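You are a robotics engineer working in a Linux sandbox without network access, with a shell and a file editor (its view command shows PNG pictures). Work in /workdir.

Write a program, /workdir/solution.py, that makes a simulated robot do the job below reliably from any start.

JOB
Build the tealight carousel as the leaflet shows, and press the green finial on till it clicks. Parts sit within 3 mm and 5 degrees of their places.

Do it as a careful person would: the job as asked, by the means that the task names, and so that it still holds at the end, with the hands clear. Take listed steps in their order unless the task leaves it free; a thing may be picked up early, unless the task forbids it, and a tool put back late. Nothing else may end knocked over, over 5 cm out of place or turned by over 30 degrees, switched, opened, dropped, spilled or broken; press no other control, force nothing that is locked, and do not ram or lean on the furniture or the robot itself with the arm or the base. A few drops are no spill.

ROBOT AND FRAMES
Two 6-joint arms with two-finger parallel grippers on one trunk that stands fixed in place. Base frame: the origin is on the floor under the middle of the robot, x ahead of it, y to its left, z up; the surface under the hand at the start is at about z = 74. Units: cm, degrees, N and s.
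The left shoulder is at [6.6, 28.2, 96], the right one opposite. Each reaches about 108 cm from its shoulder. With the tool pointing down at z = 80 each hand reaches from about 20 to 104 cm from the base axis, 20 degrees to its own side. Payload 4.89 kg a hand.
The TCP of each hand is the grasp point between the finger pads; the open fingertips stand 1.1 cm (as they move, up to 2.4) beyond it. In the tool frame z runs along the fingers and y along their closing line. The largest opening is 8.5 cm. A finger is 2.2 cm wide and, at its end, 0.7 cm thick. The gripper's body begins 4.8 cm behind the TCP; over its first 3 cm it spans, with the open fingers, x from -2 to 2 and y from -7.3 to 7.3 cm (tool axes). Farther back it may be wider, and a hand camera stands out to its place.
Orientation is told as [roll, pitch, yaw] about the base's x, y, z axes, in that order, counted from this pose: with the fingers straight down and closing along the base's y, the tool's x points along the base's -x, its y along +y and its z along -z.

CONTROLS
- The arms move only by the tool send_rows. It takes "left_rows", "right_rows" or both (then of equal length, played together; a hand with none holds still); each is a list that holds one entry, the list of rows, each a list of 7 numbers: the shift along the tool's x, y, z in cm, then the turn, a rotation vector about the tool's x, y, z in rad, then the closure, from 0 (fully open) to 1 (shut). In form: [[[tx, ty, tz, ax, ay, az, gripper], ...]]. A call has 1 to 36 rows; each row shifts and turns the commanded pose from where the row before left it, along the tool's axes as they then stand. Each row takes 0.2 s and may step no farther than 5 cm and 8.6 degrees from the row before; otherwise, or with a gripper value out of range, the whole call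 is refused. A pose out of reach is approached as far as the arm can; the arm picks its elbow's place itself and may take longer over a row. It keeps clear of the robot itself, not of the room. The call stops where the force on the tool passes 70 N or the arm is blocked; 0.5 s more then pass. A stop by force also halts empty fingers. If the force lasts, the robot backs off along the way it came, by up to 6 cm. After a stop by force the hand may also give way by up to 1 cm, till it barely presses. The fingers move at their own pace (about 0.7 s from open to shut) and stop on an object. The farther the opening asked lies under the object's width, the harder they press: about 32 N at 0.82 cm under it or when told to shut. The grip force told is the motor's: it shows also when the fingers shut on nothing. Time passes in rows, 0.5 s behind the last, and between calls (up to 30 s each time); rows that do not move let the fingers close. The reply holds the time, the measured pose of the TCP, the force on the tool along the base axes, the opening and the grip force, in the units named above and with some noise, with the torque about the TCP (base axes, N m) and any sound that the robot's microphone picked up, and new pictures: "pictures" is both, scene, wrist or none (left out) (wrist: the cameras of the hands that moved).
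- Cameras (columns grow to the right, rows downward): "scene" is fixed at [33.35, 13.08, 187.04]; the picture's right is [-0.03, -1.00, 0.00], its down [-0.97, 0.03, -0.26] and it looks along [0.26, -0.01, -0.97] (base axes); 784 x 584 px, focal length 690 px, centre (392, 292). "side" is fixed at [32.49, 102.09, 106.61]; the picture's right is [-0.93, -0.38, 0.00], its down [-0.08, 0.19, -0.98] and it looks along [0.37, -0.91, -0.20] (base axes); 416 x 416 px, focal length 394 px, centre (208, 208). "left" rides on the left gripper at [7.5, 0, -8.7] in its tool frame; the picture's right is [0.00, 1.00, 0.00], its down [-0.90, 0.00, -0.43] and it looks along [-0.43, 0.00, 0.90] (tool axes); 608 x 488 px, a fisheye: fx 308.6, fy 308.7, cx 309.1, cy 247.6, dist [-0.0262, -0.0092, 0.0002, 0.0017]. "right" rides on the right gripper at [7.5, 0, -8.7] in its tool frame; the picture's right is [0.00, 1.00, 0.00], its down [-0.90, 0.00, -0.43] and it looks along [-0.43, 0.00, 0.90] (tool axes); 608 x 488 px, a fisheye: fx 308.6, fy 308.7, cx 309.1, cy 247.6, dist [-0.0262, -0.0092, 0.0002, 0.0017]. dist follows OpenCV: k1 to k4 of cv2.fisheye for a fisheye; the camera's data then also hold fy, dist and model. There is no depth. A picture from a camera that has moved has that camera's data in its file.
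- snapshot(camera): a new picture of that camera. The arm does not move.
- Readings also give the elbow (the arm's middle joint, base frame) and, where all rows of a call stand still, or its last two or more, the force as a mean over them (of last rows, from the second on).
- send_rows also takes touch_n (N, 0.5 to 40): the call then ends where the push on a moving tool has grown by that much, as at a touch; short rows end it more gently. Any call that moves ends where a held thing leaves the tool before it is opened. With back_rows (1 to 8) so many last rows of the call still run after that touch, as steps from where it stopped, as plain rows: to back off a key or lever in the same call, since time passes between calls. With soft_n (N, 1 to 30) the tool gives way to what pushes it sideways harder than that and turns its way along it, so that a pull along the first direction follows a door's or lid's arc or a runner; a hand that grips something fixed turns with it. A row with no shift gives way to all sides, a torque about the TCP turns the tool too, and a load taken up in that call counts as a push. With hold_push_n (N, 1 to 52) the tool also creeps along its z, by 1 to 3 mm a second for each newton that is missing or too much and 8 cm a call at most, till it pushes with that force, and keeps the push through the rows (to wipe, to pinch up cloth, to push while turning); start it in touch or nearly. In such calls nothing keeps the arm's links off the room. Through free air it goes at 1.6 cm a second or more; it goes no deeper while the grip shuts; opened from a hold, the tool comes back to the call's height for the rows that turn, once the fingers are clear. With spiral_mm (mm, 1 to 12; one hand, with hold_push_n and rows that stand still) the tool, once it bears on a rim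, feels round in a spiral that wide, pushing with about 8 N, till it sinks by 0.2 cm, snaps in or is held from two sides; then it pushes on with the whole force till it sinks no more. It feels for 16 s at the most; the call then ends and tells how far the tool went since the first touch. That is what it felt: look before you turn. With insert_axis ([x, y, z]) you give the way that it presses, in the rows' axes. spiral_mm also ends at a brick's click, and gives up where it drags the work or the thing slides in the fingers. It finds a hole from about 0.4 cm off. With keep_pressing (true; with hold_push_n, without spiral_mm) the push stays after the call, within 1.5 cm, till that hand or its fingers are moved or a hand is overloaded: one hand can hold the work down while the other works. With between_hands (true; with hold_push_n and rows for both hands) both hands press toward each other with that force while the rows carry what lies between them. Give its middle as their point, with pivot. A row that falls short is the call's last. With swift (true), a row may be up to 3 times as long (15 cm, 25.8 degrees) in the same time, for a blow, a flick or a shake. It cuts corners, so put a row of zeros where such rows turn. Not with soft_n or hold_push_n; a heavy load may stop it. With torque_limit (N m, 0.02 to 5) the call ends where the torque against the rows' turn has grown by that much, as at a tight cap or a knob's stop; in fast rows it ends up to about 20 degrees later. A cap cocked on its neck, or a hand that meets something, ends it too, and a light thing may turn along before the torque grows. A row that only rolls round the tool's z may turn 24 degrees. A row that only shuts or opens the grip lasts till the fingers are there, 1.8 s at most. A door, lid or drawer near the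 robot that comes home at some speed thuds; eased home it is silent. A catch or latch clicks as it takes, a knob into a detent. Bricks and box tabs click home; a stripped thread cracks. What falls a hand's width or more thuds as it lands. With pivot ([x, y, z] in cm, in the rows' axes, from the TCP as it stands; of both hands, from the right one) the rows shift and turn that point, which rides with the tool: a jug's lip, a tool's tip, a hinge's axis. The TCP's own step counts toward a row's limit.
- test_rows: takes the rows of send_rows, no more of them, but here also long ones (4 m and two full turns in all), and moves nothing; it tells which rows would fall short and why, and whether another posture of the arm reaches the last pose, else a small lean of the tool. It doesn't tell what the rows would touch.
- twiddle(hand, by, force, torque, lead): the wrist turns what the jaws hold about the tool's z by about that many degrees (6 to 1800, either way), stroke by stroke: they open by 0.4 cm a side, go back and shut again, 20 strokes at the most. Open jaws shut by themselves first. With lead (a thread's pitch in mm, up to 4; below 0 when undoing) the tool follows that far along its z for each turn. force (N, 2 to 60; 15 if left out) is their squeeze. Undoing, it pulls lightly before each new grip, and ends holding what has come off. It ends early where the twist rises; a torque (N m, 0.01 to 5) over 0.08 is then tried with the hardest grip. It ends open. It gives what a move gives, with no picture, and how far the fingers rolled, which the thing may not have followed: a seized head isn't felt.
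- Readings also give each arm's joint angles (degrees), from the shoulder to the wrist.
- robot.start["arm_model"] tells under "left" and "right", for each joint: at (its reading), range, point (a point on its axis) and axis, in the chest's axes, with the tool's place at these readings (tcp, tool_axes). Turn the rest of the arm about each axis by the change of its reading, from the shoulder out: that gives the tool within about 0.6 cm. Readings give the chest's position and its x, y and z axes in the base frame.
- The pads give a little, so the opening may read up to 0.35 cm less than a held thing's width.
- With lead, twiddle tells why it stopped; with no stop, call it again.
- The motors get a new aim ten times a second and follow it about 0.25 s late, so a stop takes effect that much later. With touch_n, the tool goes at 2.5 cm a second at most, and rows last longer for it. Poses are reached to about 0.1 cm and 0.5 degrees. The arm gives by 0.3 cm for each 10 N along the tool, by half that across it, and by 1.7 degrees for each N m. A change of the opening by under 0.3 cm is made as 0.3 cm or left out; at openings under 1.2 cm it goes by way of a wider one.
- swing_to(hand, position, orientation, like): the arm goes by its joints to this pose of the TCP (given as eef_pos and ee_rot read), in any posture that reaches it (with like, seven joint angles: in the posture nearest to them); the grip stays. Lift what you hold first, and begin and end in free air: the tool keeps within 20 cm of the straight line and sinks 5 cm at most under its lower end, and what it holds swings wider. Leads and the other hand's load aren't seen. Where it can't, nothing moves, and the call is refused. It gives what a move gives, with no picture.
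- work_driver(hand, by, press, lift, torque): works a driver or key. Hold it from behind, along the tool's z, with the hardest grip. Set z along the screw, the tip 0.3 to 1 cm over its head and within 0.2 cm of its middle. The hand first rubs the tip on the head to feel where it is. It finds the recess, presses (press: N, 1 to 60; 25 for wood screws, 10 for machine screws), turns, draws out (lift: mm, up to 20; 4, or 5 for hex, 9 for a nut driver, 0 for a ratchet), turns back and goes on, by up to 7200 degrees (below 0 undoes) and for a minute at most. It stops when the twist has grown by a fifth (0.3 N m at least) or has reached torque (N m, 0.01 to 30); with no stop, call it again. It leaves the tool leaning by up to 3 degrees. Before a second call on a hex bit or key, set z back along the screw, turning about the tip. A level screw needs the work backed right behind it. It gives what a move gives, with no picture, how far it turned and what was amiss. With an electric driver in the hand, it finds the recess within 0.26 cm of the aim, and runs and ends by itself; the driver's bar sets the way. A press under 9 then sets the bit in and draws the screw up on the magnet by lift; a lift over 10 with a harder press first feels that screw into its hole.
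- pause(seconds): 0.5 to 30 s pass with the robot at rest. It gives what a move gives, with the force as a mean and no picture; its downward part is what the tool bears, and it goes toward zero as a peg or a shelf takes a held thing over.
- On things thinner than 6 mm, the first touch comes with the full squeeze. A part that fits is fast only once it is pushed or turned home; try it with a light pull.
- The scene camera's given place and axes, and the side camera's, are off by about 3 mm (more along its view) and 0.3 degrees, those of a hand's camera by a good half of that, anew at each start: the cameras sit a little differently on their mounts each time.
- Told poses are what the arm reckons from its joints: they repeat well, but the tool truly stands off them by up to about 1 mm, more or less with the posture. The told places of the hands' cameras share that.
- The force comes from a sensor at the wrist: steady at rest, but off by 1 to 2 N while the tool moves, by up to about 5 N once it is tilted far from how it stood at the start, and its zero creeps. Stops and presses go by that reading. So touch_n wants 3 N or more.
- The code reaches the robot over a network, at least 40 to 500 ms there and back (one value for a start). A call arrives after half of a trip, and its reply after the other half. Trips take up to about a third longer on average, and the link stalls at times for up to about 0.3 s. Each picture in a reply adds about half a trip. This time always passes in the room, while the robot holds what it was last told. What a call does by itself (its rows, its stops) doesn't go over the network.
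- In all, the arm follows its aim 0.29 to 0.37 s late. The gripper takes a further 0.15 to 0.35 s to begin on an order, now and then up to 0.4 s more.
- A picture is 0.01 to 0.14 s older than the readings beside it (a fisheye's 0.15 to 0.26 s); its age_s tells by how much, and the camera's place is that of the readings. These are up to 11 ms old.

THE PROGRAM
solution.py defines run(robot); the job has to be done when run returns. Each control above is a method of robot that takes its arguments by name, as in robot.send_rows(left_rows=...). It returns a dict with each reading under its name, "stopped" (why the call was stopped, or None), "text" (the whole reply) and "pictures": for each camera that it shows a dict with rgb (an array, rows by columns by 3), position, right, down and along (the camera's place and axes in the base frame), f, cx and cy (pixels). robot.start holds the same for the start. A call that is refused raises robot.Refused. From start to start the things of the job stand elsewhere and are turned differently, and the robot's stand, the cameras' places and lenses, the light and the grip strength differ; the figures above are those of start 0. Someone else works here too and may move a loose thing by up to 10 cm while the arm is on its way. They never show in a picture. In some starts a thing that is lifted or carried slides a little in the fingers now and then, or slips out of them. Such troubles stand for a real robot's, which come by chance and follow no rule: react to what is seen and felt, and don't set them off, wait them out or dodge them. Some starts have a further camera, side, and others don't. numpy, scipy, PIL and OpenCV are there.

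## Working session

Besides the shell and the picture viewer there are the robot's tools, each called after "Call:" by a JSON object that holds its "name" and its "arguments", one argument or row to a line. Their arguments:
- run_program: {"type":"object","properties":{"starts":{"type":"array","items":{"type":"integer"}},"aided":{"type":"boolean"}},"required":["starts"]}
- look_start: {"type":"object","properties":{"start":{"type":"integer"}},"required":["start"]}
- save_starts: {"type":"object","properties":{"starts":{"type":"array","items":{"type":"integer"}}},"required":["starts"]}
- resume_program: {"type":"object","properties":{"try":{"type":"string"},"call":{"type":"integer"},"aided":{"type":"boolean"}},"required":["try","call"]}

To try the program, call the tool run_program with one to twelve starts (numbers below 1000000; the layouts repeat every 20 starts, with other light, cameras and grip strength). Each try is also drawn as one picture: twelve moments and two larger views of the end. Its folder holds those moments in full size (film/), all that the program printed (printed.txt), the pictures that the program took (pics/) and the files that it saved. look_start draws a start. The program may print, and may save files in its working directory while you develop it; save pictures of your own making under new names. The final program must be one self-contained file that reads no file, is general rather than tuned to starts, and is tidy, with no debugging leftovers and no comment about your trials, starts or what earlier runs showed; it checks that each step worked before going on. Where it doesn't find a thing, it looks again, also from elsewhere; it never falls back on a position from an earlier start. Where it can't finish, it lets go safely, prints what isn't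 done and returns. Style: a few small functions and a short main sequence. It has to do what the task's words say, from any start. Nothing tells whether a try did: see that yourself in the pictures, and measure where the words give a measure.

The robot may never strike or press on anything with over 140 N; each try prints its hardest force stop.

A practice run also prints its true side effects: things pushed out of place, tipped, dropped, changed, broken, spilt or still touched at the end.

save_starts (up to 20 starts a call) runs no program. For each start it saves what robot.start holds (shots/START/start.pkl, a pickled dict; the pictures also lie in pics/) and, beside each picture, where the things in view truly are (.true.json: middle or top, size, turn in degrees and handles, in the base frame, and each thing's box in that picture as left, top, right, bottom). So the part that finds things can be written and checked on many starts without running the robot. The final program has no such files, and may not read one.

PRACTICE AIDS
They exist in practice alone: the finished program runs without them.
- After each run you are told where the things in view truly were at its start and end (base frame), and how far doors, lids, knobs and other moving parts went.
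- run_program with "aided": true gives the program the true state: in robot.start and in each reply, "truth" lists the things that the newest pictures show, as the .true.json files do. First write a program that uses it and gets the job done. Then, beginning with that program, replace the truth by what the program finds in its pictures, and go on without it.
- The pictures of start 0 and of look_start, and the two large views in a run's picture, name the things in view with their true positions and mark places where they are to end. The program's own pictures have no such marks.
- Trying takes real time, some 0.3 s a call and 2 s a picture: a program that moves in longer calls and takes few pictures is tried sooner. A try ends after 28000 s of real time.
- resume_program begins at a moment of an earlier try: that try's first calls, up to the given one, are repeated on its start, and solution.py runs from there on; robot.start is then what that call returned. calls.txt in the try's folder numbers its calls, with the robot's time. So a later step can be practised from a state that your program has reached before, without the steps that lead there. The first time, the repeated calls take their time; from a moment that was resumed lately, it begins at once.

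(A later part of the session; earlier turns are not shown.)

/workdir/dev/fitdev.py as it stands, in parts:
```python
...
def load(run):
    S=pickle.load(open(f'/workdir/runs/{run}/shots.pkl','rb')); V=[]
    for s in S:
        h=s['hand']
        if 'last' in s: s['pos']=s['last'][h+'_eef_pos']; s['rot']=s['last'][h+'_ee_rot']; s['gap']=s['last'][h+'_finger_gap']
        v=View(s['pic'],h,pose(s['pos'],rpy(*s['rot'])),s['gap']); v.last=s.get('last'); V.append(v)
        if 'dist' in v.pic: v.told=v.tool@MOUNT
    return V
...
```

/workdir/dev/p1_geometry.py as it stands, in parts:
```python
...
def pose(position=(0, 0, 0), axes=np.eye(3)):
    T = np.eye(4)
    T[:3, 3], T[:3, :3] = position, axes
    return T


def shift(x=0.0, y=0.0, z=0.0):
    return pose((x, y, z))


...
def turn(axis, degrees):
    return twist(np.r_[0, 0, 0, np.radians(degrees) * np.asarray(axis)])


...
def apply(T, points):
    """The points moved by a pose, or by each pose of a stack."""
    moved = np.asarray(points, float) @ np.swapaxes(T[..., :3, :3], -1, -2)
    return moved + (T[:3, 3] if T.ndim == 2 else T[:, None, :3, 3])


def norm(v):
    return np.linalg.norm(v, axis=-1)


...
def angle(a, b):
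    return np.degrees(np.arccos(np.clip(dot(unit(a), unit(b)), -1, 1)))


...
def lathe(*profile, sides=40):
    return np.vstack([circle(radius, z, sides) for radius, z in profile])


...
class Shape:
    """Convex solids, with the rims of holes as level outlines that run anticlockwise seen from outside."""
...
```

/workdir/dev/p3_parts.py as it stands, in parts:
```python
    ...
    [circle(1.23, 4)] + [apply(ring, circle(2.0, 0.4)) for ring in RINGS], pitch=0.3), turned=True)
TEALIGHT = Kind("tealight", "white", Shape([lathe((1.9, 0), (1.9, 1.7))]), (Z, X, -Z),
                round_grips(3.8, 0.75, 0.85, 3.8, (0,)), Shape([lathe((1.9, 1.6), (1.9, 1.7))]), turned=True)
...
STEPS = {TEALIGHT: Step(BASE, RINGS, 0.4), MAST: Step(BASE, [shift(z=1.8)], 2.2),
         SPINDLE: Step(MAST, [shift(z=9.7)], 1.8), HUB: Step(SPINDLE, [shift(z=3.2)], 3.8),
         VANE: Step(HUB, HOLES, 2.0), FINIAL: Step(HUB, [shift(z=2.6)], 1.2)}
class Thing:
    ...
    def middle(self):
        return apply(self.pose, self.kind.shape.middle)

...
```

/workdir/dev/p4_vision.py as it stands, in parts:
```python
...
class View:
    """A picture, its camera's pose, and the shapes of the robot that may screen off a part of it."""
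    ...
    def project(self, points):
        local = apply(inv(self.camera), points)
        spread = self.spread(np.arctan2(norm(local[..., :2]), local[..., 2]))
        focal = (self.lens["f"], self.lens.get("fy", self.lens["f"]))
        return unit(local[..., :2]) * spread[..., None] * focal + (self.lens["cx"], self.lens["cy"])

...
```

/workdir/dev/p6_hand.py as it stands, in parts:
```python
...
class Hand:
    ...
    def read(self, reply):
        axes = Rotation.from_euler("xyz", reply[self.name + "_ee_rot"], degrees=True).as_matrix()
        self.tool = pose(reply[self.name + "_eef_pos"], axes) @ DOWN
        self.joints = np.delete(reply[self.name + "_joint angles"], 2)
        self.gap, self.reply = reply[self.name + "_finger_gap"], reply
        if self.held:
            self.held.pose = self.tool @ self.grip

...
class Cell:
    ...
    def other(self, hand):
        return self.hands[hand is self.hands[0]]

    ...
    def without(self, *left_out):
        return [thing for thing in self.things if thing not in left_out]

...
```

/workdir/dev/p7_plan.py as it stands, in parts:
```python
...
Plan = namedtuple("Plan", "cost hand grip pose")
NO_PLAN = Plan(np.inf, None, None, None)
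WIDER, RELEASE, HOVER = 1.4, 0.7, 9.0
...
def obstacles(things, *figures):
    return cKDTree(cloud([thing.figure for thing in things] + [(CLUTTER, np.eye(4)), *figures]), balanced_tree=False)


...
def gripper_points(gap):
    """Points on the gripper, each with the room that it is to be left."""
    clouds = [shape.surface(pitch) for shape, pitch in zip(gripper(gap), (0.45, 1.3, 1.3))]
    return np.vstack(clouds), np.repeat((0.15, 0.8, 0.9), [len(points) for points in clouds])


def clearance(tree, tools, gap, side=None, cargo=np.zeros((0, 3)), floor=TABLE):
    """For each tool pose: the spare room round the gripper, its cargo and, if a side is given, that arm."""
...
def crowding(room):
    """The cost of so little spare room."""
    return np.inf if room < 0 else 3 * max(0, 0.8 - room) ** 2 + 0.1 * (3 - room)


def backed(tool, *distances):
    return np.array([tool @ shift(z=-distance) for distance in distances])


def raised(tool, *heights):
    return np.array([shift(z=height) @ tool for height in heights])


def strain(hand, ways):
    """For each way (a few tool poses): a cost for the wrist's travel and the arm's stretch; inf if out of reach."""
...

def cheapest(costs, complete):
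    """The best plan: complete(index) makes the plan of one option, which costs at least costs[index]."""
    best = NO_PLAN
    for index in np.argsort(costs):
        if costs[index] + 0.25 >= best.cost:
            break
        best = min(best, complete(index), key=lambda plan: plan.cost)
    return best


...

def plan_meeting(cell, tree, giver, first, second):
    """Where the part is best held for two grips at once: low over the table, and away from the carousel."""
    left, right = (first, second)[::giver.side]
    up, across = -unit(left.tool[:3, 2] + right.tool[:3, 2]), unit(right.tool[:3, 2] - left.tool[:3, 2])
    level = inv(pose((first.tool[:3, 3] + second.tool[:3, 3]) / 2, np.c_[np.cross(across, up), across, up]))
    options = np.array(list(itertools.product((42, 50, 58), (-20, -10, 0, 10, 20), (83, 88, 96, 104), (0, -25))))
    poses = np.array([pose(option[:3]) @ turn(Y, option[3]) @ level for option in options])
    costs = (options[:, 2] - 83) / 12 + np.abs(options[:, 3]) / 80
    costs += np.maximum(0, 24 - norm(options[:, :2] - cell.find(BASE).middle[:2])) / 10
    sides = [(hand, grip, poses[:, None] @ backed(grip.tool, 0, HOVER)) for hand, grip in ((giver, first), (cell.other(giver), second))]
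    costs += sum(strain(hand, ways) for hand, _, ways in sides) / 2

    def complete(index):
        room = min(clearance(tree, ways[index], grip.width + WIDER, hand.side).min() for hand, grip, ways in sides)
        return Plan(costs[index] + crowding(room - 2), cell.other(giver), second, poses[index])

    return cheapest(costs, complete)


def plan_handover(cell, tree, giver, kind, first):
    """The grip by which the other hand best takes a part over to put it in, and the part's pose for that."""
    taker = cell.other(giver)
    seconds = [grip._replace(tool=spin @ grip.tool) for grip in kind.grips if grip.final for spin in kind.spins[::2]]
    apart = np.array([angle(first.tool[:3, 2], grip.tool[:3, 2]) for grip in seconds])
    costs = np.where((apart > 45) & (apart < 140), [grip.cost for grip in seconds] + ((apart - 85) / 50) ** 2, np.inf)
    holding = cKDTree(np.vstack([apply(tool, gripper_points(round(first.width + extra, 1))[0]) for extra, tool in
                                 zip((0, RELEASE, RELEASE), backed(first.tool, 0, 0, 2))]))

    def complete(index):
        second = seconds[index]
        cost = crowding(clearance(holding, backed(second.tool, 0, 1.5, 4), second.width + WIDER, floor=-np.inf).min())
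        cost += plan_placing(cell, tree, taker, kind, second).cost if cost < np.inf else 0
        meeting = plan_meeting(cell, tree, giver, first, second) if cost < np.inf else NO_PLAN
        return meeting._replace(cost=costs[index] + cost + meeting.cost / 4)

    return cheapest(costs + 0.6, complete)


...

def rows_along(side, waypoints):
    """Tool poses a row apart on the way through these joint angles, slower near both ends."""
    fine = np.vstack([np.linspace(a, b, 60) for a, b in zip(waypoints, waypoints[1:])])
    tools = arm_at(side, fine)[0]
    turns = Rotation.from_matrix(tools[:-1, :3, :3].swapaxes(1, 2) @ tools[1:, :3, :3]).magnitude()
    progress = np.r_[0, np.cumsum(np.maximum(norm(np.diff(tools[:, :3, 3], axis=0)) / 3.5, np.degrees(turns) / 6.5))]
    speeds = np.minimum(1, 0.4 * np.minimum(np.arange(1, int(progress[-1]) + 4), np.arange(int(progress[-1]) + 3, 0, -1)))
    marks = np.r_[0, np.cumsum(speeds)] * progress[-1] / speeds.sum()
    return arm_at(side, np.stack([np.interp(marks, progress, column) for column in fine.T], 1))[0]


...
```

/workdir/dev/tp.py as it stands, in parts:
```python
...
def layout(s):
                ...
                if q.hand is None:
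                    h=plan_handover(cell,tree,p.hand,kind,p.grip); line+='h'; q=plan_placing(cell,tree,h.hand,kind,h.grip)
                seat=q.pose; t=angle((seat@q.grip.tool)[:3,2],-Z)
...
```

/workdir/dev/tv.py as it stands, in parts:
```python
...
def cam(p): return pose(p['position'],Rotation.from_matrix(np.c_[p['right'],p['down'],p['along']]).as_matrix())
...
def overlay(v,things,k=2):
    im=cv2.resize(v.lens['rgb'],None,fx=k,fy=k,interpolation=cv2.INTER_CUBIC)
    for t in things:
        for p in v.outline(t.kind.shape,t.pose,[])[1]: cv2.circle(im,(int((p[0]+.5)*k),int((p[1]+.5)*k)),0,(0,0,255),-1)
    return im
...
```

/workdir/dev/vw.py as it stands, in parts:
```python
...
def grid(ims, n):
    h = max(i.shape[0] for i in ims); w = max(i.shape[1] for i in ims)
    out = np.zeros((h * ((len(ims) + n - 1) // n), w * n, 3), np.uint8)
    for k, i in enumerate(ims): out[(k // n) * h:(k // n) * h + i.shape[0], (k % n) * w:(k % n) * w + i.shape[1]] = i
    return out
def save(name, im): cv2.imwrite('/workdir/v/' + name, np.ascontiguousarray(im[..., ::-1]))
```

```bash
cd /workdir/dev; python3 - <<'EOF'
s=open('p3_parts.py').read()
s=s.replace('Shape([lathe((1.9, 0), (1.9, 1.7))]), (Z, X, -Z),','Shape([lathe((1.9, 0), (1.9, 1.7))]), (Z, X),')
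open('p3_parts.py','w').write(s)
s=open('p7_plan.py').read()
s=s.replace("balanced_tree=False)","64, False, False, False)")
a=s.index('def cheapest'); b=s.index('def plan_meeting')
s=s[:a]+'''def cheapest(costs, complete, patience):
    """The best plan: complete(index) makes the plan of one option, which costs at least costs[index].

    Once there is a plan, the search ends after so many options in a row that are no better.
    """
    best, idle = NO_PLAN, 0
    for index in np.argsort(costs):
        if costs[index] + 0.2 >= best.cost or idle > patience:
            break
        plan = complete(index)
        best, idle = (plan, 0) if plan.cost < best.cost else (best, idle + (best.cost < np.inf))
    return best


def plan_placing(cell, tree, hand, kind, grip):
    """The seat at which this hand best puts in a part that it holds by this grip."""
    seats, depth = cell.seats(kind), STEPS[kind].depth
    ways = np.array([raised(seat @ grip.tool, 0, depth / 2, depth + 1, depth + 5) for seat in seats])
    costs = strain(hand, ways)

    def complete(index):
        room = clearance(tree, ways[index], grip.width + RELEASE, hand.side).min()
        return Plan(costs[index] + crowding(room), hand, grip, seats[index])

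    return cheapest(costs, complete, 6)


'''+s[b:]
s=s.replace('''second, poses[index])

    return cheapest(costs, complete)''','''second, poses[index])

    return cheapest(costs, complete, 6)''')
a=s.index('def plan_handover'); b=s.index('def rows_along')
s=s[:a]+'''def plan_handover(cell, tree, giver, kind, first, placing):
    """The grip by which the other hand best takes a part over to put it in, and the part's pose for that."""
    seconds = [(number, grip._replace(tool=spin @ grip.tool)) for number, grip in enumerate(kind.grips) if grip.final
               for spin in kind.spins[::2]]
    apart = np.array([angle(first.tool[:3, 2], grip.tool[:3, 2]) for _, grip in seconds])
    costs = np.where(np.abs(apart - 92) < 45, [grip.cost for _, grip in seconds] + ((apart - 85) / 50) ** 2, np.inf)
    holding = cKDTree(np.vstack([apply(tool, gripper_points(round(first.width + extra, 1))[0]) for extra, tool in
                                 zip((0, RELEASE, RELEASE), backed(first.tool, 0, 0, 2))]), 64, False, False, False)

    def complete(index):
        number, second = seconds[index]
        cost = costs[index] + placing(cell.other(giver), number)
        if cost < np.inf:
            cost += crowding(clearance(holding, backed(second.tool, 0, 1.5, 4), second.width + WIDER, floor=-np.inf).min())
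        meeting = plan_meeting(cell, tree, giver, first, second) if cost < np.inf else NO_PLAN
        return meeting._replace(cost=cost + meeting.cost / 4)

    return cheapest(costs, complete, 3)


def placing_costs(cell, tree, kind):
    """What it costs a hand to put a part in by each of its kind's grips, worked out when first asked for."""
    return functools.cache(lambda hand, number: plan_placing(cell, tree, hand, kind, kind.grips[number]).cost)


def plan_pick(cell, part):
    """The hand and the grip to pick a part up with, so that it can be put in, if need be by the other hand."""
    kind, tree = part.kind, obstacles(cell.without(part))
    level = turn(Z, np.degrees(np.arctan2(part.pose[2, 1], part.pose[2, 0])) * kind.turned * (abs(part.pose[2, 2]) < 0.97))
    options = [(hand, number, grip._replace(tool=level @ spin @ grip.tool)) for number, grip in enumerate(kind.grips)
               for spin in kind.spins for hand in cell.hands if (part.pose @ level @ spin @ grip.tool)[2, 2] < -0.45]
    tools = part.pose @ np.array([grip.tool for _, _, grip in options])
    ways = np.concatenate([tools[:, None] @ backed(np.eye(4), 0, 1, 2.5, 5, HOVER), (shift(z=4) @ tools)[:, None]], 1)
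    costs = (angle(tools[:, :3, 2], -Z) / 45) ** 2 + [grip.cost + 2.5 * (not grip.final) for _, _, grip in options]
    costs += np.where([hand is cell.hands[0] for hand, _, _ in options], *[strain(hand, ways) for hand in cell.hands])
    placing = placing_costs(cell, tree, kind)

    @functools.cache
    def onward(hand, number):
        grip = kind.grips[number]
        if grip.final and placing(hand, number) < np.inf:
            return placing(hand, number)
        return 2.5 * grip.final + plan_handover(cell, tree, hand, kind, grip, placing).cost

    def complete(index):
        hand, number, grip = options[index]
        cost = crowding(clearance(tree, ways[index, :1], grip.width).min())
        cost += crowding(clearance(tree, ways[index], grip.width + WIDER, hand.side).min()) if cost < np.inf else 0
        return Plan(costs[index] + cost + (onward(hand, number) if cost < np.inf else 0), hand, grip, part.pose)

    return cheapest(costs + 0.5, complete, 60 if kind.turned else 12)


'''+s[b:]
open('p7_plan.py','w').write(s)
s=open('tp.py').read()
s=s.replace("plan_handover(cell,tree,p.hand,kind,p.grip)","plan_handover(cell,tree,p.hand,kind,p.grip,placing_costs(cell,tree,kind))")
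open('tp.py','w').write(s)
EOF
rm /tmp/lay*.pkl; export OMP_NUM_THREADS=1 OPENBLAS_NUM_THREADS=1
(timeout 500 python3 tp.py $(seq 0 9) > /tmp/a.txt 2>&1 &  timeout 500 python3 tp.py $(seq 10 19) > /tmp/b.txt 2>&1; wait); cat /tmp/a.txt /tmp/b.txt
```

```text
0: tea l3/1 l3/0 l3/1 l3/10>10 (fake) mas r1/0 spi l3/10>10 hub l10/0h>45 van r6/30h>20 r6/35h>10 r6/31h>10 r6/30h>20 l7/30h>10 r7/30h>20 fin r9/0h 9s [1, 1]
1: tea l2/0 l3/10>10 l3/10>10 r3/10>10 mas l1/10>10 spi r3/10>10 hub r2/10>10 van l7/30h>20 r7/36h>10 r8/31h>10 l7/30h>20 r7/30h>20 fin r9/0h>10 5s [1, 1]
2: tea l3/0 l3/0 l3/0 mas l1/0 spi l3/0 hub r2/10>10 van r6/36h>20 r6/30h>10 r7/30h>20 r4/20>20 r7/30h>10 NONE[80.6 11.8 75.4] fin l10/45>45 9s [1, 1]
3: tea l2/0 l2/0 l2/0 l3/10>10 mas l1/0 spi l3/1 hub l2/0 van r6/31h>20 r7/38h>10 r8/48h>10 r6/30h>20 l6/35h>10 r4/30>30 fin r9/0h 6s [1, 1]
4: tea l3/0 l3/9>10 l2/1 l3/0 mas l1/1 spi l3/0 hub l2/0 van r6/31h>20 r6/35h>20 r4/20>20 r10/48h>10 r8/38h>10 r7/31h>10 fin r9/0h 6s [1, 1]
5: tea l3/0 l3/1 l3/1 l3/10>10 mas l1/0 spi l3/10>10 hub NONE[88.6 -0.7 75.3] van r6/30h>20 r6/30h>10 r7/48h>10 l6/30h>10 l6/30h>10 NONE[ 82.1 -42.8  75.1] fin r9/0h 7s [1, 1]
6: tea l2/0 l3/0 l3/0 l3/0 mas l1/0 spi l3/0 hub l2/0 van r6/36h>20 r3/20>20 r7/27ph>10 r6/30h>20 r6/30h>10 r6/30h>20 fin r9/0h 6s [1, 1]
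7: tea l3/1 l2/0 l3/0 l3/10>10 mas l1/0 spi l3/10>10 hub l2/0 van r4/20>20 r6/30h>20 r6/31h>10 r6/30h>20 r6/30h>20 r8/30h>20 fin r9/0h 7s [1, 1]
8: tea l2/0 l2/1 l3/1 l3/0 mas l1/0 spi l3/10>10 hub r2/0 van r7/37h>10 r6/29h>10 NONE[69.9 -2.9 75.1] r4/21>20 r6/30h>10 fin r9/0h 5s [1, 1]
9: tea l2/0 l3/0 l3/0 l3/0 mas l1/0 spi l3/0 hub l2/0 van r6/30h>10 NONE[ 58.2 -37.7  75.1] r6/30h>10 l6/30h>10 r6/30h>20 r7/30h fin NONE[91.9 -6.6 74.9] 5s [1, 1]
10: tea l3/1 l3/0 l3/1 l3/0 mas l1/0 spi l3/10>10 hub r2/0 van r6/30h>20 r7/38h>10 NONE[ 73.4 -40.7  75.4] r6/30h>20 fin r9/0h 5s [1, 1]
11: tea l3/0 l2/0 r3/0 l3/0 mas l1/0 spi l3/10>10 hub l1/0 van r6/30h>20 r6/31h>10 r6/35h>20 r7/31h>10 r4/20>20 r7/30h>20 fin l10/0h 6s [1, 1]
12: tea l2/1 l3/0 l3/10>10 r3/0 mas l1/0 spi l3/0 hub l2/0 van l7/31h>10 r6/36h>20 r6/36h>20 l7/30h>10 NONE[ 67.3 -11.7  75.1] r6/30h>10 fin r9/0h 7s [1, 1]
13: tea l3/0 l2/0 l3/0 r3/0 mas l1/0 spi l3/10>10 hub l4/61>30 van r6/30h>20 r6/30h>20 l7/36h>20 r6/30h>10 r9/38h>10 r7/37h>10 fin r9/0h 8s [1, 1]
14: tea l3/1 l3/0 l2/1 l3/1 mas l1/0 spi l3/10>10 hub r2/0 van r6/30h>20 r6/30h>10 NONE[89.   5.7 75.1] r6/36h>19 r7/30h>11 fin r8/0h 6s [1, 1]
15: tea l3/0 l3/10>10 l2/0 l2/1 (fake) mas r1/0 spi l3/10>10 hub l2/0 van r6/30h>20 r6/30h>10 l4/21>20 r7/31h>10 l6/30h>10 fin r9/0h 6s [1, 1]
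16: tea l2/1 l3/0 l3/1 mas l1/0 spi l3/0 hub r2/0 van r6/30h>10 r6/35h>10 r9/48h>10 NONE[ 87.3 -35.2  75.1] r5/38>10 fin r9/0h 4s [1, 1]
17: tea l3/1 l3/1 l3/1 l3/1 mas l1/0 spi l3/1 hub r10/0h>45 van r8/31h>20 r6/30h>9 r6/30h>19 l7/35h>21 r6/35h>11 r7/30h>20 fin r9/0h 8s [1, 1]
18: tea l3/0 l3/0 l3/10>10 l3/0 mas l1/0 spi l3/10>10 hub l2/0 van l7/35h>20 r6/36h>10 r6/30h>10 r6/35h>10 r7/37h>10 NONE[80.  -9.9 75.1] fin r10/45>45 6s [1, 1]
19: tea l3/0 l3/0 l3/0 l3/0 mas l1/0 spi l3/0 hub r2/0 van l7/35h>10 r6/35h>20 r6/31h>10 r6/35h>20 r6/35h>10 fin r9/0h 7s [1, 1]
```

```bash
cd /workdir/dev; cat > t3.py <<'EOF'
from tp import *
from tv import overlay
import vw
ims=[]
for s,kind,xy in ((2,VANE,(80.6,11.8)),(5,VANE,(82,-42.8)),(8,VANE,(69.9,-2.9)),(9,VANE,(58.2,-37.7)),(9,FINIAL,(91.9,-6.6)),(10,VANE,(73.4,-40.7)),(12,VANE,(67.3,-11.7)),(14,VANE,(89,5.7)),(16,VANE,(87.3,-35.2)),(18,VANE,(80,-9.9))):
    cell=layout(s); part=min([t for t in cell.things if t.kind is kind],key=lambda t:norm(t.middle[:2]-xy))
    tree=obstacles(cell.without(part)); out=[]
    for g in kind.grips:
      for sp in kind.spins:
        T=part.pose@sp@g.tool
        if T[2,2]<-.45:
            w=backed(T,0,1,2.5,5,9); r=clearance(tree,w,g.width+WIDER).min()
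            if r>-.3: out.append((round(r,1),round(g.width,1),int(angle(T[:3,2],-Z)),''.join(h.name[0] for h in cell.hands if np.isfinite(strain(h,w[None])[0]))))
    print(s,part.pose[:3,2].round(1),sorted(set((float(a),b,c,d) for a,b,c,d in out),reverse=True)[:6])
    d=pickle.load(open(f'../shots/{s}/start.pkl','rb')); p=d['pictures']['scene']; v=View(p,cam(p),[]); q=v.project(part.middle)
    ims.append(cv2.getRectSubPix(overlay(v,cell.things),(320,320),(2.*q[0],2.*q[1])))
vw.save('a.png',vw.grid(ims,5))
EOF
timeout 200 python3 t3.py
```

```text
2 [ 0.2 -0.  -1. ] [(1.5, 0.8, 17, ''), (1.4, 0.8, 2, 'l'), (1.3, 0.8, 12, 'lr'), (1.2, 0.8, 27, 'lr'), (1.1, 0.8, 42, 'lr'), (0.9, 0.8, 57, 'lr')]
5 [ 0.3  1.  -0. ] []
8 [-1.  -0.3 -0. ] [(-0.0, 0.2, 47, 'r'), (-0.0, 0.2, 45, 'l'), (0.0, 0.2, 37, ''), (-0.0, 0.2, 35, 'l'), (0.0, 0.2, 30, ''), (-0.0, 0.2, 29, 'l')]
9 [ 0.3  0.9 -0. ] []
9 [ 0.1 -1.   0. ] [(0.2, 1.8, 60, 'l'), (0.1, 1.8, 45, 'l'), (0.1, 1.8, 30, 'l'), (-0.1, 1.8, 15, 'r'), (-0.1, 1.8, 15, ''), (-0.2, 1.8, 0, '')]
10 [ 0.2 -0.1 -1. ] []
12 [ 1.  -0.1  0. ] [(-0.0, 0.2, 30, 'lr'), (-0.1, 0.2, 31, 'lr'), (-0.1, 0.2, 30, 'lr')]
14 [ 0.7 -0.7  0. ] [(1.0, 0.2, 35, 'lr'), (1.0, 0.2, 31, 'l'), (1.0, 0.2, 30, 'lr'), (0.9, 0.2, 37, 'l'), (0.9, 0.2, 30, 'lr'), (0.8, 0.2, 45, 'lr')]
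16 [-1.  -0.1 -0. ] [(0.8, 0.2, 55, ''), (0.6, 0.2, 55, ''), (0.1, 0.2, 55, ''), (0.1, 0.2, 44, ''), (-0.0, 0.2, 44, ''), (-0.1, 0.2, 55, '')]
18 [-1.  0. -0.] [(1.1, 0.2, 29, ''), (1.0, 0.2, 35, ''), (1.0, 0.2, 30, ''), (0.9, 0.2, 37, ''), (0.9, 0.2, 29, ''), (0.8, 0.2, 47, 'r')]
```

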